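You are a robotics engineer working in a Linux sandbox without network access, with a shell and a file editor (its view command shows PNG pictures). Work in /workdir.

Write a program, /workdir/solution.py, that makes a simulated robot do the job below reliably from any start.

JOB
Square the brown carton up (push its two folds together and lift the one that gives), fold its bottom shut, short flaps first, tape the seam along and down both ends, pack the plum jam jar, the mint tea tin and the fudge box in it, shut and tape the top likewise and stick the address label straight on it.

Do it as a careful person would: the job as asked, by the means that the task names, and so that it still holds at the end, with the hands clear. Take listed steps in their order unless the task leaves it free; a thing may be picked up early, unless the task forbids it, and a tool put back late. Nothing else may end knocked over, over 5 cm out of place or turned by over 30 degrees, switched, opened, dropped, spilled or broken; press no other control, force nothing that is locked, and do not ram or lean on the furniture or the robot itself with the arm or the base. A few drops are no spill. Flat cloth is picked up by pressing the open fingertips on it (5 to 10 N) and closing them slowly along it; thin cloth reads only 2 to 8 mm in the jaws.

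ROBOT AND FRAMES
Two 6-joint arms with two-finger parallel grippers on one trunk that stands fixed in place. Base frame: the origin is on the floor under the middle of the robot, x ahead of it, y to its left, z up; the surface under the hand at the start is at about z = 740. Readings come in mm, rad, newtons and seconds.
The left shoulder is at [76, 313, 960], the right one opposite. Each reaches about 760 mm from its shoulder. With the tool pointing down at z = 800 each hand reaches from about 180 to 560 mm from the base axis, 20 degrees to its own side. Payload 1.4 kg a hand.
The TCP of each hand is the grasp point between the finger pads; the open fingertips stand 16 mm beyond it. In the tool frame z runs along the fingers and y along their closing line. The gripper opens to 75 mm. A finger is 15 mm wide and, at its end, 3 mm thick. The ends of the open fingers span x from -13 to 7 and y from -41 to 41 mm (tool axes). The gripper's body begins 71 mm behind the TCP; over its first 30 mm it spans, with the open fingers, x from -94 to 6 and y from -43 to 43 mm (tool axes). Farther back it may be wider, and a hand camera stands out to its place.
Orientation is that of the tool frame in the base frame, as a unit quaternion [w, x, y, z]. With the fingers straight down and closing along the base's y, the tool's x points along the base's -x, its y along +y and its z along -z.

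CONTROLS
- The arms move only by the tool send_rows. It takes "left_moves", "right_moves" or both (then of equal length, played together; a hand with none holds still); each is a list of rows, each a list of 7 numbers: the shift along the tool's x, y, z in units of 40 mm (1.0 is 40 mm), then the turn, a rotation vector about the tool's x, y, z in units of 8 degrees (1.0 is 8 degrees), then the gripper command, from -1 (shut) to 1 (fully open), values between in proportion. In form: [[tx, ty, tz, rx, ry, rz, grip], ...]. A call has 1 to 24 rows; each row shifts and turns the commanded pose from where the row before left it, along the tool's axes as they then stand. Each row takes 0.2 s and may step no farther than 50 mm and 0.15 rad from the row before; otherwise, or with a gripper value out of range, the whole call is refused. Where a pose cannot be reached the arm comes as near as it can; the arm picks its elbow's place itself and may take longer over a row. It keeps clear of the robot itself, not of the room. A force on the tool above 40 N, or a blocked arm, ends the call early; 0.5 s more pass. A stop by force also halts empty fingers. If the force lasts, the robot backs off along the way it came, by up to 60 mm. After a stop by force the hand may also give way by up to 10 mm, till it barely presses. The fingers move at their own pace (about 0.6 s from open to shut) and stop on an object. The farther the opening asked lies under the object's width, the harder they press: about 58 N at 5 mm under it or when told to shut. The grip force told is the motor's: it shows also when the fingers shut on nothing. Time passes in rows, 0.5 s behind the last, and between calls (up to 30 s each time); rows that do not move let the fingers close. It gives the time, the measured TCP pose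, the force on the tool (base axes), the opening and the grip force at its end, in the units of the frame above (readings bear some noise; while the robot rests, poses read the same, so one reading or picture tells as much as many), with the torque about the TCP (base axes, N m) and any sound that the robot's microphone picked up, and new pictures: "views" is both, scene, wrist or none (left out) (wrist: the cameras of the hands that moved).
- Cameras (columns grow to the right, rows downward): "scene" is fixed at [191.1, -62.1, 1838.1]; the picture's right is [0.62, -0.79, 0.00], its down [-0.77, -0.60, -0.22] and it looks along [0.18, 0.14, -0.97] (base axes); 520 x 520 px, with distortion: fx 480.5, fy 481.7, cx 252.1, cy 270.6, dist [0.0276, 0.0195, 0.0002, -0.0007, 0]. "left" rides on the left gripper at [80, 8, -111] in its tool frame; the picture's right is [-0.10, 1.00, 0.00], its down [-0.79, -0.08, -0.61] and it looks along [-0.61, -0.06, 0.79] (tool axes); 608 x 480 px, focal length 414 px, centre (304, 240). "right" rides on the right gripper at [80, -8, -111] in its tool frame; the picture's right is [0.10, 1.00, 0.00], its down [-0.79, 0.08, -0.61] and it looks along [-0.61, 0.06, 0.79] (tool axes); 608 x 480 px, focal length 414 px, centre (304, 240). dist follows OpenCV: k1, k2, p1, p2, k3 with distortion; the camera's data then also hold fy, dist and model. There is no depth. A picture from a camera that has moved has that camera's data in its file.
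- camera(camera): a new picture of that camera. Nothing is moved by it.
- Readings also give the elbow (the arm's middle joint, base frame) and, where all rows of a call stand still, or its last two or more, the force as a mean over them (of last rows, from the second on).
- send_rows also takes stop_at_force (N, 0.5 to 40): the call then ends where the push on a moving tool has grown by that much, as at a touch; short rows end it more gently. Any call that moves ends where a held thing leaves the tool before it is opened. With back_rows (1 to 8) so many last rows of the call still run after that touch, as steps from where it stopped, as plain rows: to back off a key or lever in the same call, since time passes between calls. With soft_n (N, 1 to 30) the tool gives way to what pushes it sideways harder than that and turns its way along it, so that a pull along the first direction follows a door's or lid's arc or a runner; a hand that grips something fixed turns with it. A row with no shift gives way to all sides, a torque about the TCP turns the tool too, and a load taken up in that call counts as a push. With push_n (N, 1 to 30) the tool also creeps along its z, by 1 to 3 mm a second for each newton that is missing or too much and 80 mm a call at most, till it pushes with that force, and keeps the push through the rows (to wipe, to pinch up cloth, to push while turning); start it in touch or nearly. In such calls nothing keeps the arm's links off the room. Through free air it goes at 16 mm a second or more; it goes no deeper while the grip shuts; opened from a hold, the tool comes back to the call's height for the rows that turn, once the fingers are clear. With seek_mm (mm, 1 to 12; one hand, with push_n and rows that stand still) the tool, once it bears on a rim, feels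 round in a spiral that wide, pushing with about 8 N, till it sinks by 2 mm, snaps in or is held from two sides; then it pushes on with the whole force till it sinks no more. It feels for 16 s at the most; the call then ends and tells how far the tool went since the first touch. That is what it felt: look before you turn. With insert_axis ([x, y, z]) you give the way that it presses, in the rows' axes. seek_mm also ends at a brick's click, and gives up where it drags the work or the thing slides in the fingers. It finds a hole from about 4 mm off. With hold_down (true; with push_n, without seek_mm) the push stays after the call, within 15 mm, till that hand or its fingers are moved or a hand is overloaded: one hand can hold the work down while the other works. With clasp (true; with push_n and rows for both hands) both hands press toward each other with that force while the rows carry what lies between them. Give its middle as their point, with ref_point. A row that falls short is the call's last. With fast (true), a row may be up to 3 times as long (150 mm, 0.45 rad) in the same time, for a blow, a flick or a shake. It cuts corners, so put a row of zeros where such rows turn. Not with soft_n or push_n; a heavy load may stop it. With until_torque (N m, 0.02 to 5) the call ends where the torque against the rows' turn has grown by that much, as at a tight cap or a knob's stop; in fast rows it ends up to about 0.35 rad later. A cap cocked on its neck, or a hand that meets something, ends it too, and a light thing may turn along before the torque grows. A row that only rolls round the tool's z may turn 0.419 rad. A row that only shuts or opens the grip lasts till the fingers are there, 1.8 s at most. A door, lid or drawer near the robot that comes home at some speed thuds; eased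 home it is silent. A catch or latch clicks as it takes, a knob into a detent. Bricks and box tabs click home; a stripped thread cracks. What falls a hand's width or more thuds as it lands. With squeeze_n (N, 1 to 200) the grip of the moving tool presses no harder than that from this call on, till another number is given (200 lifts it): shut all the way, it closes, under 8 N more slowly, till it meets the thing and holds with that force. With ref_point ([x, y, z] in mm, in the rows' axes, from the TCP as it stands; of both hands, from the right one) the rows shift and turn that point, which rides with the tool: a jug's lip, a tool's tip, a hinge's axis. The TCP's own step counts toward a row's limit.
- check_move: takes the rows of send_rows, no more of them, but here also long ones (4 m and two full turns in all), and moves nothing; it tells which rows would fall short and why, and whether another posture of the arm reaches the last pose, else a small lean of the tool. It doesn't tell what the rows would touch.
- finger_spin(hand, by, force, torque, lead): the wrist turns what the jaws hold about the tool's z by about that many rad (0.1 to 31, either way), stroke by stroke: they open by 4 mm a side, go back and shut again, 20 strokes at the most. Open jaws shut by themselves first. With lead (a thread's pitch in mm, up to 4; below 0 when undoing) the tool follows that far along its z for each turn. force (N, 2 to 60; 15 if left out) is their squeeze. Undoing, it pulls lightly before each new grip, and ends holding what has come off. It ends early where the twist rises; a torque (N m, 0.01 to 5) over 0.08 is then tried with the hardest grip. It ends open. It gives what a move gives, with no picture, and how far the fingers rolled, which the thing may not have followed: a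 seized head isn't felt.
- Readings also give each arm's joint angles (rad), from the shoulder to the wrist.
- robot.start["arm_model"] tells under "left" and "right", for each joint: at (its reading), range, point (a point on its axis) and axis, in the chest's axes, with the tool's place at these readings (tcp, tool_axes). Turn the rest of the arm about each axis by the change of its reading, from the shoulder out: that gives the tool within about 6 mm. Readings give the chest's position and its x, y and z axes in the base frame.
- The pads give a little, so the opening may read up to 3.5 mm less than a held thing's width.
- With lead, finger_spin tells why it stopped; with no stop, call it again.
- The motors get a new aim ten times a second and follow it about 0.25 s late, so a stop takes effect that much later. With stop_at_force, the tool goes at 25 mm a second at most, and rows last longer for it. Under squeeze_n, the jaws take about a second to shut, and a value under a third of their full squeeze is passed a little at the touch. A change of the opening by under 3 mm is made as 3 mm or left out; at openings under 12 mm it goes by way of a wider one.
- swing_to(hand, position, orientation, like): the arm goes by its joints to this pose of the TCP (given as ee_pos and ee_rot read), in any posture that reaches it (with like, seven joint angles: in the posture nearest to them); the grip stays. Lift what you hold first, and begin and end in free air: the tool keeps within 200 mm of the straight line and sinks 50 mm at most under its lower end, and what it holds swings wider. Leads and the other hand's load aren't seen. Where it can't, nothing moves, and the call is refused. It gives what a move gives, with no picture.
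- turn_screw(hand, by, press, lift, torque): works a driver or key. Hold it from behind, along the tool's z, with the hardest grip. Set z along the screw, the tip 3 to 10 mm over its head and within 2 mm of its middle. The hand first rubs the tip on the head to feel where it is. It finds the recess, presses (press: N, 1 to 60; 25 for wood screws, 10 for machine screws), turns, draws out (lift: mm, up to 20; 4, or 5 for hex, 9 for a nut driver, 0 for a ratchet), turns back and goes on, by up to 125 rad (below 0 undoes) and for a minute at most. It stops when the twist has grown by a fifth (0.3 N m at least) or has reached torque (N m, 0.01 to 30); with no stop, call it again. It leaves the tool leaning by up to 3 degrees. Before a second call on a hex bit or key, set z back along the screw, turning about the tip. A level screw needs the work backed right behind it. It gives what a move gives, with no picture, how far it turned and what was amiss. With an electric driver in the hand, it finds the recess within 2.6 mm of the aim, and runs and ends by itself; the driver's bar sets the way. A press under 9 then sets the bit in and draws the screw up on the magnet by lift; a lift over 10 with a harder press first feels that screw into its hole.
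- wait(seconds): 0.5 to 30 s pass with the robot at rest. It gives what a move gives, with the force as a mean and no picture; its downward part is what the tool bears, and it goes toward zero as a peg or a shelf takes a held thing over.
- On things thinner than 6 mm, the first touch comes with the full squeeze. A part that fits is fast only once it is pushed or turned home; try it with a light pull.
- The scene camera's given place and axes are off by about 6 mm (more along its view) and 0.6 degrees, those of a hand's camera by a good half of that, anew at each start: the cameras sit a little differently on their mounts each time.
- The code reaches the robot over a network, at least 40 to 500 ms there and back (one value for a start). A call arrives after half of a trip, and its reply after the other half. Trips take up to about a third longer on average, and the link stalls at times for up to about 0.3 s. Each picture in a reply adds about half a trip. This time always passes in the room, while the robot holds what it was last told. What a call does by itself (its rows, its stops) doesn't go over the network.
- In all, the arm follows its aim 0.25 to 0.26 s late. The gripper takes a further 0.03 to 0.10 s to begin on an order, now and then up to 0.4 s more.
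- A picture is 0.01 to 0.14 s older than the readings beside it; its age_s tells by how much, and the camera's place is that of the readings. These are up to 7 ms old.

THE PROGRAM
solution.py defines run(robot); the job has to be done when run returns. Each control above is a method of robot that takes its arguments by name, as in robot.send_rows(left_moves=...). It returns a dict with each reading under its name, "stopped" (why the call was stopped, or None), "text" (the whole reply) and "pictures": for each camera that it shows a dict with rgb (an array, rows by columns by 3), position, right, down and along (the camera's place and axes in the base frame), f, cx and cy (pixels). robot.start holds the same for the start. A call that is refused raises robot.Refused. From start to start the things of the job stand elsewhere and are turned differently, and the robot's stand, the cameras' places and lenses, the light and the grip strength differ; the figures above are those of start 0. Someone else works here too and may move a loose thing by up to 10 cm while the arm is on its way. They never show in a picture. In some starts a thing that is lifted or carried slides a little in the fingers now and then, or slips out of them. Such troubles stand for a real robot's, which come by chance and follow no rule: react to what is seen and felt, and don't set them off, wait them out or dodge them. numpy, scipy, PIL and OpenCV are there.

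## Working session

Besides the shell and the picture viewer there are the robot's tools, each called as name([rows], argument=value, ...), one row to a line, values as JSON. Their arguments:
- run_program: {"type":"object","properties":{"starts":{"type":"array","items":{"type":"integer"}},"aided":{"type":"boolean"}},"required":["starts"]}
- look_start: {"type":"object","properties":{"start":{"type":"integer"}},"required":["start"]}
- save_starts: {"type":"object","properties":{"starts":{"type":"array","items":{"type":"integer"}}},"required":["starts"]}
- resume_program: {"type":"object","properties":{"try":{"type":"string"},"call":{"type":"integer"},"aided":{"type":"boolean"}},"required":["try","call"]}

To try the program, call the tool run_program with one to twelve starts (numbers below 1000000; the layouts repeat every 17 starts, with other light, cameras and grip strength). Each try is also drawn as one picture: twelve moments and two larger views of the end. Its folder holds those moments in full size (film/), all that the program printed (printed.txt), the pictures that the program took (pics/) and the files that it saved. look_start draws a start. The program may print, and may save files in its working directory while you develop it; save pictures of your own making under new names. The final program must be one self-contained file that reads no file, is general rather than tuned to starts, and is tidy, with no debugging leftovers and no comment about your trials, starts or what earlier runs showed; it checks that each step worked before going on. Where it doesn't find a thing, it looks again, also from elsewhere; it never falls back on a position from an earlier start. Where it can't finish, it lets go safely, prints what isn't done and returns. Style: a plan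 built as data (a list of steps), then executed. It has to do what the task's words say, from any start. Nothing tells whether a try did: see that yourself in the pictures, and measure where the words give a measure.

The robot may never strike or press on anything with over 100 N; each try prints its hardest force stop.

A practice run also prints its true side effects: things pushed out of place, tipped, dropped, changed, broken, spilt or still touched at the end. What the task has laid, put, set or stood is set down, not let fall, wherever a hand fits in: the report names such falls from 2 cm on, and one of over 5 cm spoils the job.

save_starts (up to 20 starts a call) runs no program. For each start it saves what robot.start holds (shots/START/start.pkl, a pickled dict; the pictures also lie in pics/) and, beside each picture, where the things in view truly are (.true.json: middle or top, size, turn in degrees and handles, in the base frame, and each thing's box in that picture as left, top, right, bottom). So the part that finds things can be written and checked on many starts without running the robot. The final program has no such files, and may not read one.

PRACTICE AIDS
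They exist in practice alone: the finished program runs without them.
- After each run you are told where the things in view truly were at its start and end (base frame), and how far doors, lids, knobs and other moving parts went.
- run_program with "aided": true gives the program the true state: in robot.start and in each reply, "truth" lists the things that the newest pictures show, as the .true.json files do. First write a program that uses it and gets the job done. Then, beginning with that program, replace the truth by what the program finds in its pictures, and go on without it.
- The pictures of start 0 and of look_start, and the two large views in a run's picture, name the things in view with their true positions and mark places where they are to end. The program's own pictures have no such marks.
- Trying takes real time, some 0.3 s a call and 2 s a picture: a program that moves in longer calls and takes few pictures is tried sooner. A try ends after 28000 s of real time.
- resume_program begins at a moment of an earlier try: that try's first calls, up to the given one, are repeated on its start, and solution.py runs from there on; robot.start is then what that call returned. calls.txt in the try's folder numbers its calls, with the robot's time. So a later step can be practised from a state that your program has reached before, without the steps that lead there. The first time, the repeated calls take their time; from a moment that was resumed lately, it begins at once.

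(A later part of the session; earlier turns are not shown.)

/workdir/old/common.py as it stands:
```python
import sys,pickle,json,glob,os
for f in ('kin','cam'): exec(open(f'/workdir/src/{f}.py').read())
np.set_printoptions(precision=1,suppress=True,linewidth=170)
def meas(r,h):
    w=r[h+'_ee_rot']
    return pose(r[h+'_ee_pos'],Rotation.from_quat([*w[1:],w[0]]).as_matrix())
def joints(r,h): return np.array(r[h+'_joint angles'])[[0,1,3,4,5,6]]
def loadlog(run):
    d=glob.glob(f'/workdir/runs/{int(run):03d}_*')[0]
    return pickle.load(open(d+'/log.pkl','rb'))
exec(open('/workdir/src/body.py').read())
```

```bash
cd /workdir && cat src/turn.py src/square.py src/carton.py
```

```text
# ---------------------------------------------------------------- turning the carton

CLAMP_DIP = 0.19  # fingers that point down more steeply slide on a wall
CLAMP_OPENING, CLAMP_FORCE, CARTON_WEIGHT, SLIDING_FRICTION = 50.0, 7.0, 1.5, 0.3


def upright(place, shut_below=False):
    """The frame of a carton that stands at place (x, y, yaw), on its open flaps or on its shut end."""
    return flat(*place, TABLE + (HALF_DEPTH[0] + BOARD if shut_below else FLAP_END))


def corners(carton):
    return np.vstack([apply(b.T, grid((-1, 1), (-1, 1), (-1, 1)).T * b.half) for b in carton.shapes()])


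def tumbling(carton, goal, lifts):
    """The carton on its way to the goal, its lowest corner that high over the table."""
    way = [Carton(blend(carton.T, goal, s), carton.shear, carton.flaps) for s in np.linspace(0, 1, len(lifts))]
    for c, lift in zip(way, lifts):
        c.T = shifted(c.T, (TABLE + lift - corners(c)[:, 2].min()) * Z)
    return way


def plan_standing_up(job, carton, place):
    return job.best_of(lambda turn: plan_swinging_up(job, carton, upright(place) @ turned(rz(turn))), zip((0, 180)))


def plan_swinging_up(job, carton, goal):
    way = tumbling(carton, goal, (0, 5, 15, 20, 20, 15, 0))
    for c in way[1:]:
        job.need_room(c.shapes(), 10)
    job.need_table(*corners(way[-1]))
    along, slant, side, first, last = grid((-35, 0, 35), range(-80, 81, 10), (0, 180), (-8, -16, -24), (-8, 0, 8, 14))
    cost = abs(along) / 100 + abs(slant) / 120 + abs(first) / 40 + abs(last) / 20
    grasp = pinches(along, slant, side)
    bends = np.outer((1, 0.6, 0.2, 0, 0, 0, 0), first) + np.outer((0, 0, 0, 0, 0.3, 0.7, 1), last)
    poses = [c.frames()[6] @ turned(rx(-b)) @ grasp for c, b in zip(way, bends)]
    poses[0] = pose((way[0].frames()[6] @ grasp)[:, :3, 3], poses[0][:, :3, :3])
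    paths = np.stack([poses[0] @ pose(-60 * Z), *poses, poses[-1] @ pose(-60 * Z)], 1)
    walls = [c.shapes(but=(6,)) for c in (way[0], *way, way[-1])]
    return job.best_of(lambda hand: (hand, job.best(hand, paths, 40, cost, also=walls, but=("arm", "carton"))), zip(HANDS))


def stand_up(job, place):
    """Pinch the upper long flap of the bottom and stand the carton on its other end."""
    hand, path = plan_standing_up(job, job.carton, place)
    job.park(OTHER[hand])
    job.travel(hand, path[0], 40)
    job.ease(**{hand: path[1]})
    job.grasp(hand, 1, 7, "flap", path[0])
    job.move(step=14, turn=4, hold=1, **{hand: path[2:-1]})
    job.expect(Carton(upright(place), job.carton.shear))
    job.release(hand, 30, path[-1])


def plan_clamping(job, carton, goal, level, lift):
    """Both hands' ways as they clamp the long walls. To tip the carton, one hand drives it with open fingers; shut ones are pivots."""
    way = tumbling(carton, goal, lift * vec(0, 0.7, 1, 1, 1, 0.7, 0))
    for c in way[1:]:
        job.need_room(c.shapes(), 10)
    job.need_table(*(corners(way[-1]) * 0.7 + goal[:3, 3] * 0.3))
    stages, off = [way[0], *way, way[-1]], np.outer(np.r_[35, np.zeros(len(way)), 35], Z)
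    shares, walls = np.r_[0, np.linspace(0, 1, len(way)), 1], [c.shapes() for c in stages]

    def faces(hand):
        out = -SIDE[hand] * np.sign(carton.T[1, 1]) * Y
        return np.array([c.T for c in stages]) @ pose(out * (SHORT / 2 + BOARD) + level * Z, axes_zx(out, X))

    def driving(hand):
        spin, *keys = grid(range(0, 360, 15), *[(-40, -26, -14, -7, 0, 7, 14, 26, 40)] * 3)
        tilts = np.array(keys).T @ [np.interp(shares, (0, 0.5, 1), k) for k in np.eye(3)]
        paths = faces(hand) @ touch_at(off, Z, rz(spin)[:, None] @ ry(tilts) @ FINGERS_DOWN)
        cost = np.abs(tilts).max(1) / 90 + np.ptp(tilts, axis=1) / 120 + 30 * np.maximum(-paths[..., 2, 2].min(1) - CLAMP_DIP, 0)
        return job.best(hand, paths[cost < 4], CLAMP_OPENING, cost[cost < 4], also=walls, but=("arm", "carton"))

    def pivoting(hand):
        F = faces(hand)
        slant, dip, roll = grid(range(-48, 49, 6), (0, 5, 8, 11) if lift else range(0, 61, 10), range(-180, 180, 20))
        R = down(bearing(-F[:, :3, 2].mean(0)) + slant, 90 - dip, roll)
        paths = touch_at((F @ pose(off))[:, :3, 3], F[:, :3, 2], R[:, None])
        return job.best(hand, paths, 0, abs(slant) / 70 + dip / 60, also=walls, but=("arm", "carton"))

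    def plan(driver):
        paths = {hand: pivoting(hand) for hand in HANDS if hand != driver}
        return way[-1], driver, {driver: driving(driver), **paths} if driver else paths

    return job.best_of(plan, zip(HANDS if lift else [None]))


def clamp_and_carry(job, carton, driver, paths, drag):
    """Clamp the carton between the hands and lead it along the paths against a force of drag."""
    job.reach({h: P[0] for h, P in paths.items()}, {h: CLAMP_OPENING * (h == driver) for h in HANDS})
    job.ease(**{h: blend(P[1], P[0], 0.15) for h, P in paths.items()})
    inward = {h: unit(carried(paths[OTHER[h]], TIP) - carried(paths[h], TIP)) for h in HANDS}
    pressing = {h: loaded(h, P, CLAMP_FORCE * inward[h]) for h, P in paths.items()}
    leading = {h: loaded(h, P, CLAMP_FORCE * inward[h] + drag / 2) for h, P in paths.items()}
    job.move(step=6, hold=1, **{h: [paths[h][1], pressing[h][1]] for h in HANDS})
    job.move(step=12, turn=4, hold=1, **{h: [*leading[h][1:-1], shifted(pressing[h][-2], -4 * Z)] for h in HANDS})
    job.move(step=8, **{h: paths[h][-2:] for h in HANDS})
    job.expect(carton)


def plan_setting_down(job, carton, places):
    """From its end, the carton goes on to stand on its taped bottom."""
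    options = [(flat(*place) @ turned(ry(180)), level) for place in places for level in (-34, -40)]
    return job.best_of(lambda goal, level: plan_clamping(job, carton, goal, level, 14), options, 3)


def turn_on_end(job, places):
    def plan(x, y, yaw, level):
        first = plan_clamping(job, job.carton, flat(x, y, yaw) @ turned(ry(90)), level, 14)
        plan_setting_down(job, first[0], places[:3])
        return first

    options = nearest(grid(range(440, 521, 20), range(-20, 61, 20), (-20, -10, 0), (-20, -34)).T, (480, 40, -10, -20))
    clamp_and_carry(job, *job.best_of(plan, options[:40], 3), CARTON_WEIGHT * Z)


def turn_open_end_up(job, places):
    carton, driver, paths = plan_setting_down(job, job.carton, places)
    clamp_and_carry(job, Carton(carton.T @ turned(ry(180)), 90, np.roll(carton.flaps, 4)), driver, paths, CARTON_WEIGHT * Z)


def shift_carton(job, places, weight):
    """Slide the upright carton to the first of the places where it can be brought."""
    options = [(flat(*place), level) for place in places for level in (34, 20)]
    carton, driver, paths = job.best_of(lambda goal, level: plan_clamping(job, job.carton, goal, level, 0), options, 2)
    way = carton.T[:3, 3] - job.carton.T[:3, 3]
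    clamp_and_carry(job, carton, driver, paths, SLIDING_FRICTION * weight * way / max(norm(way), 10))

# ---------------------------------------------------------------- squaring the carton

TABLE_FRICTION = 0.55
FLAP_END = HALF_DEPTH[0] + FLAP
LOOSE, LOOSENED, PAST_SQUARE, FULLY_BENT = 8.0, 44.0, 104.0, 135.0
BUT_CARTON = dict(but=("arm", "carton"), touching=("table",))


def lying(place, shear):
    return Carton(lying_pose(place, shear), shear)


def along_short_wall(shear, radius=SHORT, out=BOARD):
    """A point on the short wall that rises, in the frame of the wall that lies on the table."""
    return vec(0, -LONG / 2 - radius * cos(shear) - out * sin(shear), TABLE + BOARD + radius * sin(shear) - out * cos(shear))


def to_far_fold(shear):
    return unit(vec(0, LONG + SHORT * cos(shear), -SHORT * sin(shear)))


def drag(way):
    return 5 * (1.1 * TABLE_FRICTION * unit(way[2] - way[1] + 1e-6) - Z)


def plan_slide(job, carton, goal):
    start, end, paths = flat(*carton.base()), flat(*goal), {}
    for share in (0.25, 0.5, 0.75):
        job.need_room(lying(carton.base() * (1 - share) + goal * share, 2).shapes(), 0, 0.3)
    job.worth -= norm((goal - carton.base()) / (400, 400, 80))
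    top = TABLE + 2 * BOARD + SHORT * sin(carton.shear) * vec(0.2, 1)
    for hand, y, z in zip(HANDS, (80, -150), top):
        spots = np.array([[apply(F, (x, y, z + up)) for F, up in ((start, 50), (start, 0), (end, 0), (end, 50))]
                          for x in (0, 45, 95)])
        options = touch_at(spots[:, None], Z, ATTITUDES[:, None]).reshape(-1, 4, 4, 4)
        other = body("left", ik("left", paths["left"]), 0).reshape(-1, 4) if paths else None
        paths[hand] = job.best(hand, options, 0, np.add.outer((0, 0.2, 0.5), LEAN / 60).ravel(), other=other, push=drag(spots[0]),
                               but=("carton",) if paths else ("arm", "carton"), touching=("table",))
    return paths


def slide(job, goal):
    """Press on the flat carton with both hands and draw it to the goal."""
    paths = plan_slide(job, job.carton, goal)
    job.reach({h: P[0] for h, P in paths.items()}, 0)
    job.move(step=8, hold=1, **{h: [P[1], loaded(h, P[1], -5 * Z), *loaded(h, P[1:3], drag(P[:, :3, 3]))] for h, P in paths.items()})
    job.move(step=12, **{h: [loaded(h, P[2], -3 * Z), P[2], P[3]] for h, P in paths.items()})
    job.expect(lying(goal, 2))


def feel_beside(job, outward, **poses):
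    """Set the fingertips on the table beside the carton; one that lands on the carton is set down farther out."""
    job.reach({h: shifted(T, 40 * Z) for h, T in poses.items()}, 0)
    landed = job.feel_down(**poses)
    high = {h: apply(T, TOE)[2] > TABLE + 8.5 for h, T in landed.items()}
    if any(high.values()):
        job.move(step=8, **{h: shifted(T, 20 * Z) for h, T in landed.items()})
        landed = job.feel_down(**{h: shifted(T, 8 * high[h] * outward[h]) for h, T in poses.items()})
    return landed.values()


def plan_loosening(job, carton):
    F = flat(*carton.base())
    slant, lean, side = grid((17, 22, 27, 32), range(0, 61, 10), (1, -1))
    pin = apply(F, (-FLAP_END - 9, -15, TABLE + 3))
    options = shifted(toes(pin, F[:3, 0], slant, lean, side)[:, None], np.outer((0, -12), F[:3, 0]))
    left, _ = job.best("left", options, 0, abs(slant - 27) / 20 + abs(lean - 15) / 100, want=12, push=-11 * Z, **BUT_CARTON)
    along, slant, lean, side = grid((-34, -20), (21, 28, 35, 42), range(0, 61, 10), (1, -1))
    folds = apply(F, vec(0, -LONG / 2 - SHORT - 10, TABLE + 3) + np.outer(along, X))
    right, = job.best("right", toes(folds, F[:3, 1], slant, lean, side)[:, None], 0,
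                      abs(slant - 42) / 30 + abs(lean - 10) / 60 + abs(along + 20) / 100, want=12, **BUT_CARTON)
    job.need_table(pin, folds[0])
    return dict(left=left, right=right)


def loosen(job):
    """Dead flat, the folds only lock when pushed: hold the lower flap by its bare rim and raise the free fold."""
    ahead, across = flat(*job.carton.base())[:3, :2].T
    left, right = feel_beside(job, dict(left=-ahead, right=-across), **plan_loosening(job, job.carton))
    job.move(step=6, left=[shifted(left, 6 * Z), shifted(left, 6 * Z - 12 * ahead)], right=[shifted(right, 2 * Z)] * 2)
    job.ease(left=shifted(left, 6 * Z + 3 * ahead))
    job.move(step=3, hold=1, left=shifted(left, 6 * Z + 15 * ahead))
    pin = pose(job.arms["left"].pose[:3, 3] - 3 * Z + 3 * ahead, left[:3, :3])
    job.move(step=4, hold=1, left=[pin, loaded("left", pin, ahead - 11 * Z, TOE)])
    pinned = 0.3 < (apply(job.arms["left"].pose, TOE) - apply(left, TOE))[2] < 6.5
    right = shifted(right, 1.5 * Z + 9 * across)
    turn = flat(0, 0, bearing(ahead))[:3, :3]

    def lifted(shear):
        push = min(2 + shear / 6, 6) * turn @ to_far_fold(shear)
        way = turn @ (along_short_wall(shear) - along_short_wall(2))
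        return loaded("right", shifted(right, way), push + Z, TOE), loaded("left", pin, ahead - 11 * Z - push * vec(0.5, 0.5, 0), TOE)

    if pinned:
        job.move(step=3, right=right)
        arc = [lifted(s) for s in np.linspace(2, LOOSENED, 8)]
        job.move(step=6, hold=3, right=[a[0] for a in arc], left=[a[1] for a in arc])
        job.move(step=10, right=[a[0] for a in arc[:1:-1]], left=[a[1] for a in arc[:1:-1]])
    job.move(step=10, left=[pin, shifted(pin, 6 * Z - 15 * ahead), shifted(pin, 50 * Z - 25 * ahead)],
             right=[shifted(right, 20 * Z - 5 * across), shifted(right, 25 * Z - 10 * across), shifted(right, 60 * Z - 10 * across)])
    if not pinned:
        raise Failed("the fingertip missed the lower flap's rim")
    job.expect(lying(job.carton.base(), 14))


def plan_bending(job, carton, shear):
    """The right hand's way with the free fold as the carton is bent to that shear, and the shears on it."""
    F = flat(*carton.base())
    shears = np.linspace(carton.shear, shear, int(shear - carton.shear) // 7 + 2)
    for s in shears[::-5]:
        job.need_room(lying(carton.base(), s).shapes(), -5, 5 / len(shears))
    spots = [along_short_wall(s) + vec(-15, -3, -12) if s < 90 else along_short_wall(s, SHORT - 12, BOARD + 3) - 15 * X
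             for s in shears]
    spots = apply(F, [spots[0] - 10 * Y] + spots)
    spots[:, 2] = np.maximum(spots[:, 2], TABLE + 6)
    slant, lean, side = grid((2, 8, 14, 20), range(0, 61, 10), (1, -1))
    options = np.stack([toes(p, F[:3, 1], slant, lean, side) for p in spots], 1)
    return job.best("right", options, 0, abs(slant - 14) / 20 + abs(lean - 10) / 100, want=12, **BUT_CARTON), shears


def bend(job, left, press, right, shears, seconds):
    """While the left hand holds at the end of its way, the right one pushes the free fold along its arc, and lets it back."""
    turn = rz(job.carton.base()[2])
    job.reach(dict(right=shifted(right[0], 45 * Z)), 0)
    job.ease(right=right[0])
    dips = np.interp(shears, (0, 90, FULLY_BENT), (-4, 27, 65))
    sizes = np.interp(shears, (shears[0], shears[0] + 25, 100, 125, FULLY_BENT), (2, 6.5, 5.5, 6, 10))
    pushes = [size * turn @ vec(0, cos(dip), -sin(dip)) for size, dip in zip(sizes, dips)]
    job.move(step=7, hold=1, right=[loaded("right", shifted(T, 4 * turn @ Y), f, TOE) for T, f in zip(right[1:], pushes)],
             left=[loaded("left", left[-1], -press * Z - f * vec(0.6, 0.6, 0), TOE) for f in pushes])
    job.call("wait", seconds=seconds)
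    back = right[1:][shears > shears[-1] - 62][::-1]
    job.move(step=8, right=[*back, shifted(back[-1], 45 * Z - 15 * turn @ Y)])
    job.move(step=10, left=left[::-1])


def plan_pushing(job, carton):
    F = flat(*carton.base())
    stop = apply(F, (-15, LONG / 2 + 8, TABLE + 3))
    job.need_table(stop)
    slant, lean, side = grid((22, 30, 38, 46), range(0, 61, 10), (1, -1))
    left, = job.best("left", toes(stop, -F[:3, 1], slant, lean, side)[:, None], 0, abs(slant - 42) / 25 + lean / 100,
                     want=12, push=-9 * Z, **BUT_CARTON)
    return left, *plan_bending(job, carton, PAST_SQUARE)


def push_folds(job):
    """One hand stops a fold; the other pushes the opposite fold towards it and lifts it till the carton is square."""
    left, *way = plan_pushing(job, job.carton)
    left, = feel_beside(job, dict(left=rz(job.carton.base()[2]) @ Y), left=left)
    job.move(step=8, left=loaded("left", left, -9 * Z, TOE))
    bend(job, [left @ pose(-70 * Z), shifted(left @ pose(-15 * Z), 5 * Z), left], 9, *way, 3)
    job.expect(lying(job.carton.base(), 52))


def plan_setting(job, carton):
    place = carton.base()
    run_up, depth, across, k = grid((44, 16), (14, 26, 40), (-15, 15, 42), np.flatnonzero(LEAN >= 20))
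    R = ATTITUDES[k.astype(int)]
    spots = apply(flat(*place), np.c_[depth - FLAP_END, across, 0 * k + TABLE + BOARD])
    touch = touch_at(spots, Z, R)
    options = shifted(touch[:, None] @ pose(np.outer(run_up, (1, 0.5, 0, 0))[..., None] * -Z), np.outer((12, 12, 12, 0), Z))
    now, square, bent = (lying(place, s).shapes(but=(0, 4)) for s in (carton.shear, 92, FULLY_BENT))
    cost = (44 - run_up) / 20 + (40 - depth) / 40 + abs(across - 10) / 100 + LEAN[k.astype(int)] / 80
    left = job.best("left", options, 0, cost, want=18, avoid=[now + square] * 3 + [now + bent], push=-14 * Z, **BUT_CARTON)
    return left, *plan_bending(job, carton, FULLY_BENT)


def set_square(job):
    """The creases spring back, so hold the carton down from inside and bend it well past square."""
    left, *way = plan_setting(job, job.carton)
    job.reach(dict(left=left[0]), 0)
    job.ease(left=left[1])
    job.move(step=8, left=[*left[2:], loaded("left", left[-1], -13 * Z)])
    bend(job, left, 13, *way, 15)
    job.expect(lying(job.carton.base(), 90))

# ---------------------------------------------------------------- the carton's shape

LONG, SHORT, BOARD, FLAP = 220.0, 150.0, 3.5, 76.0
WALL_LENGTH = vec(LONG, SHORT, LONG, SHORT)
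HALF_DEPTH = vec(50.5, 47.0, 50.5, 47.0)
LYING = np.column_stack([-Y, Z, -X])


def panel_frames(shear, flaps):
    """Frames of the four walls, then of the upper and the lower flaps: x along the hinge, y inward, z outward."""
    shear, flaps = np.asarray(shear, float)[..., None], np.asarray(flaps, float)
    across = vec(-1, 0, 1, 0) * SHORT / 2
    walls = flat(vec(0, 1, 0, -1) * LONG / 2 + across * cos(shear), across * sin(shear),
                 vec(0, 0, 180, 180) + vec(0, 1, 0, 1) * shear)
    upper = walls @ pose(HALF_DEPTH[:, None] * Z, rx(-flaps[..., :4]))
    lower = walls @ turned(ry(180)) @ pose(HALF_DEPTH[:, None] * Z, rx(-flaps[..., 4:]))
    return np.concatenate(np.broadcast_arrays(walls, upper, lower), -3)


def lying_pose(place, shear):
    """The carton's frame when it lies on the wall whose middle is at place (x, y, yaw), its bottom to the robot."""
    offset = np.stack(np.broadcast_arrays(0.0, -SHORT / 2 * cos(shear), TABLE + BOARD + SHORT / 2 * sin(shear)), -1)
    return flat(*place) @ pose(offset, LYING)


class Carton:
    """Walls 0 and 2 are the long ones. Flaps 0 to 3 are at the end being worked on; 0 degrees is open, 90 shut."""

    def __init__(self, T, shear=90.0, flaps=(0,) * 8):
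        self.T, self.shear, self.flaps = T, shear, np.array(flaps, float)

    @property
    def taped(self):
        return self.flaps[4:].min() > 60

    def frames(self):
        return self.T @ panel_frames(self.shear, self.flaps)

    def shapes(self, but=()):
        parts = [((0, -BOARD / 2, 0), (a, BOARD, 2 * h)) for a, h in zip(WALL_LENGTH, HALF_DEPTH)]
        parts += [((0, -BOARD / 2, FLAP / 2), (a - 2 * BOARD, BOARD, FLAP)) for a in np.tile(WALL_LENGTH, 2)]
        return [Box(F @ pose(p), size) for k, (F, (p, size)) in enumerate(zip(self.frames(), parts)) if k not in but]

    def base(self):
        """Place (x, y, yaw) of the wall that the lying carton rests on."""
        return vec(*self.frames()[0, :2, 3], bearing(-self.T[:3, 2]))
```

```bash
cd /workdir && tools/t 100 2>&1 | head -80; ls runs | tail -3; ls runs/100_start201; cat tools/t
```

```text
## 190 (L3) DONE
13: NOTE 309 heard: snap
27: NOTE 628 heard: snap, rip, snap, rip, snap
## 191 (L4) DONE
13: NOTE 354 right hand out of reach, approached as far as the arm can: row 1 (row 1: the arm can
13: NOTE 401 heard: snap
14: NOTE 411 heard: thud
14: the gun slipped out of the fingers
19: the plum jam jar met something on its way into the carton
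27: NOTE 755 heard: snap
## 193 (L6) DONE
3: the fingertip missed the lower flap's rim
13: NOTE 348 heard: snap
19: the plum jam jar met something on its way into the carton
27: NOTE 710 heard: snap
27: the strip did not run in one piece
27: NOTE 778 heard: snap
## 194 (L7) DONE
13: NOTE 345 heard: snap
19: the plum jam jar met something on its way into the carton
27: NOTE 677 heard: snap
## 196 (L9) DONE
13: NOTE 327 heard: snap
27: NOTE 663 heard: snap, rip, snap
30: STOP 715 2 (right hand): the force on the tool passed its limit at 42 N (the readings are fr
30: the fingers missed the label
30: STOP 730 2 (right hand): the force on the tool passed its limit at 40 N (the readings are fr
30: the fingers missed the label
## 197 (L10) LEFT OFF stand the carton bottom up I cannot see how the work stands
6: the carton does not stand as it should
## 199 (L12) DONE
13: NOTE 327 heard: snap
14: NOTE 343 right hand out of reach, approached as far as the arm can: row 1 (row 1: the arm can
27: NOTE 644 heard: snap, rip, snap
## 201 (L14) LEFT OFF set the carton square no room for the carton
5: NOTE 212 left hand out of reach, approached as far as the arm can: row 15 (row 15: the arm wo
5: no room for the carton
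## 202 (L15) LEFT OFF tape the top the right arm cannot reach
4: the left arm cannot reach
13: NOTE 325 heard: snap
27: the right arm cannot reach
## 203 (L16) DONE
13: NOTE 326 heard: snap
27: NOTE 646 heard: snap, rip, snap, rip, snap, rip, snap
100_start201
100_start202
100_start203
calls.txt
data
film
film.png
log.pkl
out.txt
pics
printed.txt
solution.py
state_1.pkl
state_2.pkl
state_3.pkl
state_4.pkl
state_5.pkl
trace.txt
#!/bin/bash
# troubles of a run, short
cd /workdir; for d in runs/$(printf %03d $1)_*${2:-}; do echo "## ${d#*start} (L$((${d#*start}%17))) $(tail -1 $d/out.txt | cut -c1-70)"; awk '/^-- /{s=$2} /trouble|Error|STOP|NOTE|does not show/{l=$0; sub(/trouble as I [^:]*:/,"",l); sub(/stopped in row/,"",l); l=substr(l,1,95); if(l!=p && l!~/held thing left/ || s>17 && s!=22 && l!=p) print s":"l; p=l}' $d/out.txt | tr -s ' '; done
```

```bash
cd /workdir && cat runs/100_start201/out.txt | cut -c1-170 | tail -50; sed -n '/^20[0-9]\|^21[0-9]\|^22[0-9]/p' runs/100_start201/trace.txt | cut -c1-200 | head -50
```

```text
-- 0 look round
== mark 1 call 47 t 89.1 real 153
-- 1 find the things
     56 [305 90 746] y-90 sh2 [0 0 0 0]
== mark 2 call 56 t 133.2 real 280
-- 2 draw the flat carton within reach
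     70 [425 47 746] y-90 sh2 [0 0 0 0]
== mark 3 call 70 t 201.2 real 543
-- 3 lift the fold that gives
     felt 3.2 4.0
     96 [434 54 761] y-90 sh14 [0 0 0 0]
== mark 4 call 96 t 265.9 real 622
-- 4 push the folds together
     felt 2.0
     121 [434 75 793] y-90 sh42 [0 0 0 0]
== mark 5 call 121 t 336.6 real 723
-- 5 set the carton square
     146 [403 112 746] y-90 sh2 [0 0 0 0] | err 5 0° sh-3 fl[0 0 0 0]
-- 2 draw the flat carton within reach
     160 [435 37 746] y-90 sh2 [0 0 0 0] | err 6 1° sh-3 fl[0 0 0 0]
== mark 3 call 160 t 493.2 real 1036
-- 3 lift the fold that gives
     felt 2.8 3.9
     186 [441 48 768] y-90 sh19 [0 0 0 0]
== mark 4 call 186 t 559.1 real 1121
-- 4 push the folds together
     felt 2.0
     211 [441 75 800] y-90 sh49 [0 0 0 0]
== mark 5 call 211 t 629.0 real 1217
-- 5 set the carton square
  NOTE 212 left hand out of reach, approached as far as the arm can: row 15 (row 15: the arm would meet the robot's body; short by 10.0 mm and 0.035 rad)
     238 [452 154 798] y-90 sh46 [0 0 0 0]
-- 5 set the carton square
trouble as I set the carton square: no room for the carton
-- 5 set the carton square
trouble as I set the carton square: no room for the carton
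-- 5 set the carton square
trouble as I set the carton square: no room for the carton
-- 5 set the carton square
trouble as I set the carton square: no room for the carton
-- 5 set the carton square
trouble as I set the carton square: no room for the carton
GAVE UP no room for the carton
LEFT OFF set the carton square no room for the carton
200 bend:1273 t606 r [419.8 -78. 850.5] F[ 0.1 -0.8 2. ] w0
201 bend:1273 t609 r [ 420.6 -113.9 877.4] F[ 0.1 -0.8 2. ] w0
202 bend:1274 t612 l [431.1 271.7 800.9] F[0.4 0.3 0.6] w0
203 travel:707 t616 l [ 314.7 345.3 1078.1] F[-0.7 0.2 0.9] w0
204 travel:707 t620 r [ 296.6 -348.1 1085.8] F[-3.2 -0.4 2.9] w0
208 travel:707 t625 l [ 313. 214.2 1011.1] F[-0.7 0. 1.1] w75
210 travel:707 t629 r [ 345. -87.7 1010.3] F[ 0.1 -0.1 0.8] w75
212 travel:707 t644 l [297.3 23.4 852.8] F[ 28. 6.1 -22.1] w0
213 set_square:1313 t646 l [303.2 24.6 845.5] F[ 29.2 6. -22.7] w0
214 set_square:1313 t647 l [307. 25.2 841.1] F[ 30.4 5.9 -23.4] w0
215 set_square:1313 t648 l [310.3 25.7 837.4] F[ 31. 6. -23.7] w0
216 set_square:1314 t652 l [298.3 13.8 769.7] F[ 32.5 6.5 -36.4] w0
217 travel:707 t655 r [ 419. -101.7 885.6] F[-0.4 0.1 0.3] w0
218 bend:1265 t657 r [ 418.3 -100.9 867.3] F[-0. 0.2 -0.4] w0
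219 bend:1265 t658 r [ 417.5 -100.6 854.2] F[ 0.2 0.2 -0.6] w0
220 bend:1265 t660 r [418.8 -99.7 841.9] F[-0.2 -0. 0.4] w0
221 bend:1269 t666 l [302.6 -7.8 773. ] F[ 31.3 3.2 -34.7] w0 r [415.8 34.8 885.6] F[ 0.1 -0.3 0.3] w0
222 bend:1269 t672 l [294.6 -3.5 765.6] F[ 32. 4.2 -35.2] w0 r [407.6 111. 824.8] F[ 1. 2.4 -5. ] w0
223 bend:1271 t688 l [294.4 -3.3 765.7] F[ 32.1 4.1 -35.3] w0 r [407.6 111.8 823.9] F[ 1. 2.3 -4.7] w0
224 bend:1273 t693 r [419.4 -9.3 878.4] F[-0. -0.5 0.9] w0
225 bend:1273 t696 r [418.7 -41. 919.1] F[ 0.1 -0.3 1.1] w0
226 bend:1274 t700 l [299.4 25. 852.6] F[ 26.2 5.7 -20.5] w0
227 travel:707 t707 l [310.6 188.9 975.7] F[ 8.6 10.2 -13.2] w0
228 travel:707 t710 l [ 306.7 329.5 1060.1] F[ 28.8 -6.4 -39.9] w0
229 travel:707 t714 r [ 296.3 -349.4 1089. ] F[-1.3 0. 1.5] w0
```

View /workdir/runs/100_start201/film.png

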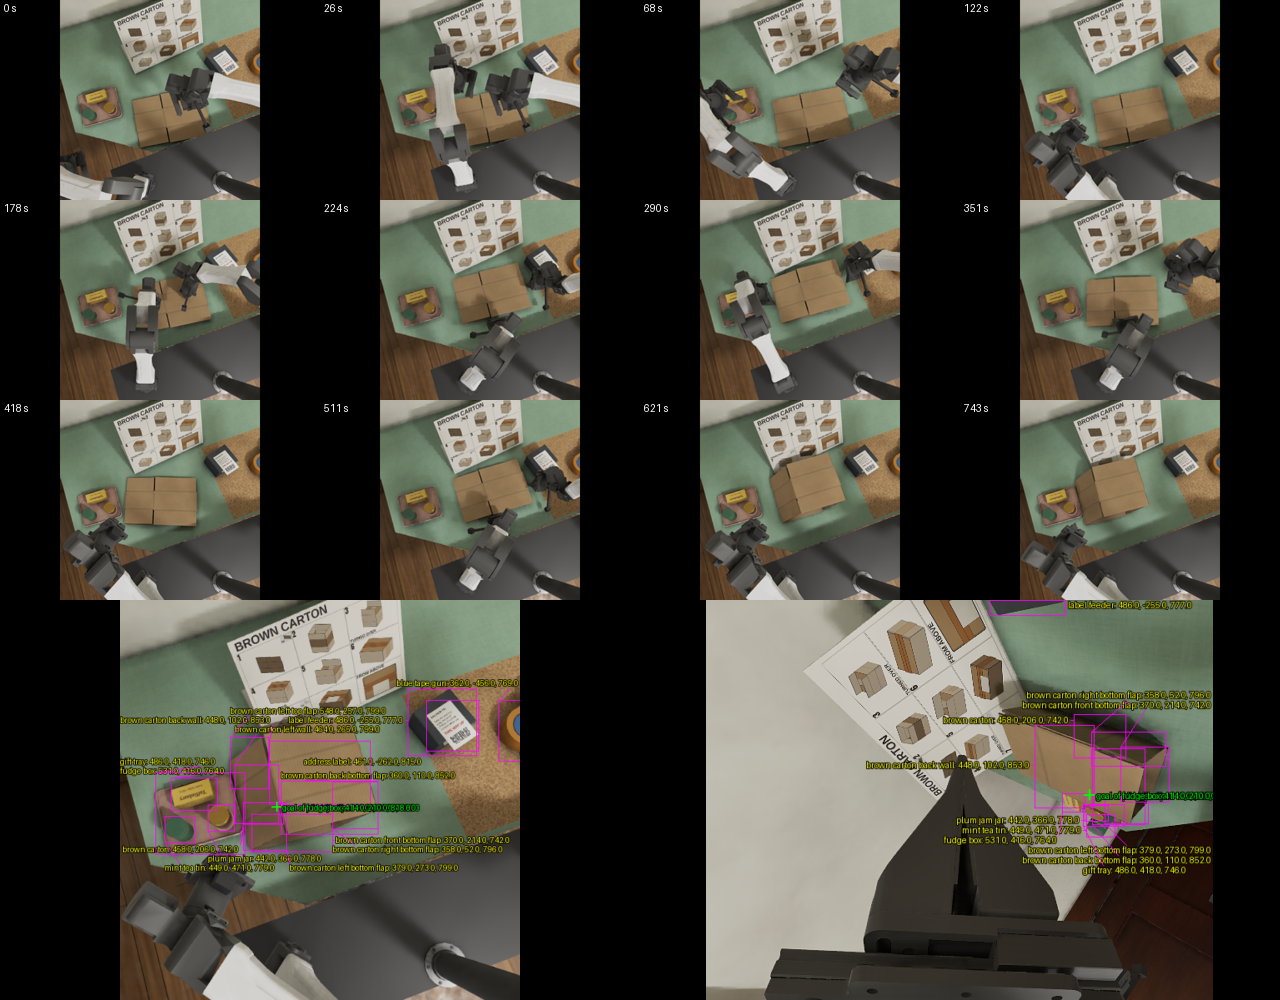

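```bash
cd /workdir && cat tools/common.py; sed -n '/^12[0-9]\|^13[0-9]\|^14[0-6]/p' runs/100_start201/trace.txt | cut -c1-170 | head -40
```

```text
import sys,pickle,json,glob,os,time
_src=''.join(open('/workdir/'+f).read() for f in open('/workdir/src/ORDER').read().split())
exec(_src)
np.set_printoptions(precision=1,suppress=True,linewidth=170)
def meas(r,h):
    w=r[h+'_ee_rot']
    return pose(r[h+'_ee_pos'],Rotation.from_quat([*w[1:],w[0]]).as_matrix())
def joints(r,h): return np.array(r[h+'_joint angles'])[[0,1,3,4,5,6]]
def rundir(run):
    run=str(run); n,_,s=run.partition('_')
    return glob.glob(f'/workdir/runs/{int(n):03d}_'+(f'start{s}' if s else '*'))[0]
def loadlog(run): return pickle.load(open(rundir(run)+'/log.pkl','rb'))
def _cls(n): return globals()[n]
class _U(pickle.Unpickler):
    def persistent_load(s,p): return _cls
def load_state(run,name):
    d=_U(open(rundir(run)+f'/state_{name}.pkl','rb')).load()[1]
    BASE_SHIFT.update(d.get('_base',{h:np.zeros(3) for h in HANDS})); return d
def load(f): return _U(open(f,'rb')).load()
TRUTH=pickle.load(open('/workdir/tools/truth.pkl','rb'))
def offline(run,name):
    job=Job.__new__(Job); job.__dict__.update(dict(kinds=dict(KINDS),dropped=set()),**load_state(run,name)); job.worth=0; job.kinds=dict(KINDS)
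    for g in goods_to_pack(): job.goods[g.name].way=g.way
    return job
def pic_view(job,path):
    from PIL import Image
    j=json.load(open(path[:-4]+'.json')); j['rgb']=np.array(Image.open(path).convert('RGB')); v=View(j); h=path[:-4].split('_')[-1]; v.tint=job.tints[h]
    if h=='scene': return v
    r=pickle.load(open('/workdir/shots/0/start.pkl','rb')); a=job.arms[h]; v.hand=h; v.held=inv(meas(r,h))@View(r['pictures'][h]).T
    v.reading=ik(h,shifted(v.T@inv(v.held),BASE_SHIFT[h])); v.T=fk(h,v.reading+a.offset)@v.held@a.mount; v.mask_jaws(OPEN)
    return v
def draw(im,v,segs,col=(255,0,0),S=1):
    for a,b in np.reshape(segs,(-1,2,3)):
        P=np.linspace(a,b,6); ok=apply(inv(v.T),P)[:,2]>20
        if ok.sum()>1: cv2.polylines(im,[(((v.project(P[ok])+.5)*S-.5)*16).astype(np.int32)],False,col,1,cv2.LINE_AA,4)
    return im
def box_edges(b):
    c=apply(b.T,grid((-1,1),(-1,1),(-1,1)).T*b.half)
    return np.array([(c[i],c[j]) for i in range(8) for j in range(i) if bin(i^j).count('1')==1])
def true_base(t):
    """place (x,y,yaw) of the flat carton's lower wall"""
    W={'brown carton':(0,0),'brown carton back wall':(0,-150),'brown carton left wall':(0,35),'brown carton right wall':(0,-185)}
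    yaw=t['brown carton inside']['yaw']+90; n=[k for k in W if k in t][0]
    return vec(*(np.array(t[n]['centre'][:2])-rz(yaw)[:2,:2]@W[n]),yaw)
def survey85(s):
    d=load_state(f'85_{s}','survey')
    for v in d['views']+[d['scene']]:
        if v.hand and not hasattr(v,'held'): v.held=inv(fk(v.hand,v.reading))@v.told
        v.mask=np.ones(v.rgb.shape[:2],np.uint8)
        if v.hand: v.mask_jaws(v.opening); v.mask_balls(v.covers[0].balls)
        else: v.mask_points(apply(CHEST.T,LATTICE*CHEST.half)); v.mask_balls(np.vstack(d['parked']))
    for h in ('left','right',None):
        W=[v for v in d['views']+[d['scene']] if v.hand==h]; t=table_tint(W)
        for v in W: v.tint=t
    return d
def true_places(t):
    P={n:vec(*t[n]['centre'][:2],t[n]['yaw']) for n in ('fudge box','plum jam jar','mint tea tin')}
    P['tray']=vec(*t['gift tray']['centre'][:2],t['gift tray']['yaw']); P['carton']=true_base(t)
    e=t['address label']; P['feeder']=vec(*apply(flat(*e['centre'][:2],e['yaw']+90),-57*X)[:2],e['yaw']+90)
    e=t['blue tape gun']; P['gun']=vec(*e['handles'][0][:2],e['yaw'])
    return P
def job85(s):
    f=f'/tmp/job85_{s}.pkl'; d=survey85(s); job=Job.__new__(Job); job.__dict__.update(d); job.worth=0; job.kinds=dict(KINDS); job.dropped=set(); job.places={}; job.taping_places={}; job.goods={g.name:g for g in goods_to_pack()}; job.gun_in_hand=inv(TAPING_GRASP)
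    if not os.path.exists(f):
        V=d['views']; pickle.dump(dict(table=KINDS['table'].refine(V,KINDS['table'].search(V+[d['scene']],(550,-150),400)[0])[0],leaflet=leaflet_place(d['points'],V)),open(f,'wb'))
    P=pickle.load(open(f,'rb')); P.update(true_places(d['t0'])); job.put('tray',P['tray'])
    for n,p in P.items(): job.put(n,p)
    del job.things['unexplored']; job.expect(lying(P['carton'],2)); return job
def why(job,f,*a):
    job.worth=0
    try: f(job,*a); return '%4.1f'%job.worth
    except Failed as e:
        import traceback; tb=[t.name for t in traceback.extract_tb(e.__traceback__)]; return ' '+[t for t in tb if t.startswith(('plan_','need_'))][-1][5:8]
def layout(s,name='2'):
    for f in sorted(glob.glob(f'/workdir/runs/*_start*/state_{name}.pkl'),reverse=True):
        r,st=re.search(r'runs/(\d+)_start(\d+)',f).groups()
        if int(st)%17==s and int(r)>=91: job=offline(f'{r}_{st}',name); job.tag=f'{r}_{st}'; return job
    job=job85(s); job.tag=f'85_{s}'; return job
def tidy(*a): print(re.sub(r' +',' ',re.sub(r'\.(?=[ \]])','',' '.join(map(str,a)))).replace('[ ','['),flush=True)
def run_pics(run):
    """call number -> (picture path, reply)"""
    P=sorted([p for p in glob.glob(rundir(run)+'/pics/*.png') if int(os.path.basename(p).split('_')[0])>0],key=lambda p:int(os.path.basename(p).split('_')[0]))
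    C=[e for e in loadlog(run) if e['name']=='camera']
    assert len(P)==len(C),(len(P),len(C))
    return {e['n']:(p,e['r']) for e,p in zip(C,P)}
120 travel:707 t337 r [ 337.7 -93.1 1005.7] F[ 0.4 0.3 -0.9] w74
122 travel:707 t351 l [320.8 187.3 777.8] F[-0.3 0.6 -0.4] w0
123 set_square:1313 t352 l [321.3 189.4 772.8] F[ 1.1 0.4 -1. ] w0
124 set_square:1313 t353 l [323.7 188.7 770.2] F[ 0.9 0.1 -0.6] w0
125 set_square:1313 t355 l [325.8 188.5 767.9] F[-0.1 -0.2 0.3] w0
126 set_square:1314 t358 l [332.4 186.9 754.1] F[ 1.7 1.6 -15.2] w0
127 travel:707 t361 r [ 404.1 -103.7 873.1] F[-0. -0. -0.] w0
128 bend:1265 t363 r [ 400.9 -104.9 852.9] F[ 0.2 0.1 -0.4] w0
129 bend:1265 t364 r [ 401.9 -104.8 840.6] F[ 0.2 0.3 -0.8] w0
130 bend:1265 t366 r [ 401.8 -104.9 828.5] F[ 0.1 0.1 -0.4] w0
131 bend:1269 t372 l [333.4 185.9 755.3] F[ 2.7 -2.2 -16.1] w0 r [410.2 26.6 883.4] F[-0.5 -0.8 1.5] w0
132 bend:1269 t378 l [333.1 186. 754.9] F[ 2.4 -0.9 -16.4] w0 r [400.8 124. 811.1] F[-0.1 -0.2 0.2] w0
133 bend:1269 t379 l [333. 185.8 754.7] F[ 2.3 -0.9 -16.3] w0 r [400.4 123.7 811. ] F[-0.1 -0.1 0.2] w0
134 bend:1271 t395 l [333.5 185.1 754.9] F[ 2.4 -0.9 -16.3] w0 r [400.6 124.7 811.1] F[-0. -0.2 0.2] w0
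135 bend:1273 t400 r [412.3 30.8 878.8] F[-0.1 -0.5 1.4] w0
136 bend:1273 t404 r [407.4 -35.4 917.6] F[-0.3 -0.5 1.6] w0
137 bend:1274 t407 l [321.8 190.5 775. ] F[-2.9 -1.4 2.4] w0
138 travel:707 t413 l [ 318. 348.7 1078.2] F[-0.8 0.1 0.6] w0
139 travel:707 t417 r [ 298.2 -351.3 1086. ] F[-3.2 0.1 3.7] w0
143 travel:707 t423 l [296.1 216.1 998.3] F[ 0.1 -0.1 0. ] w75
145 travel:707 t427 r [318.7 -61.9 963.1] F[ 0.4 0.5 -0.5] w75
```

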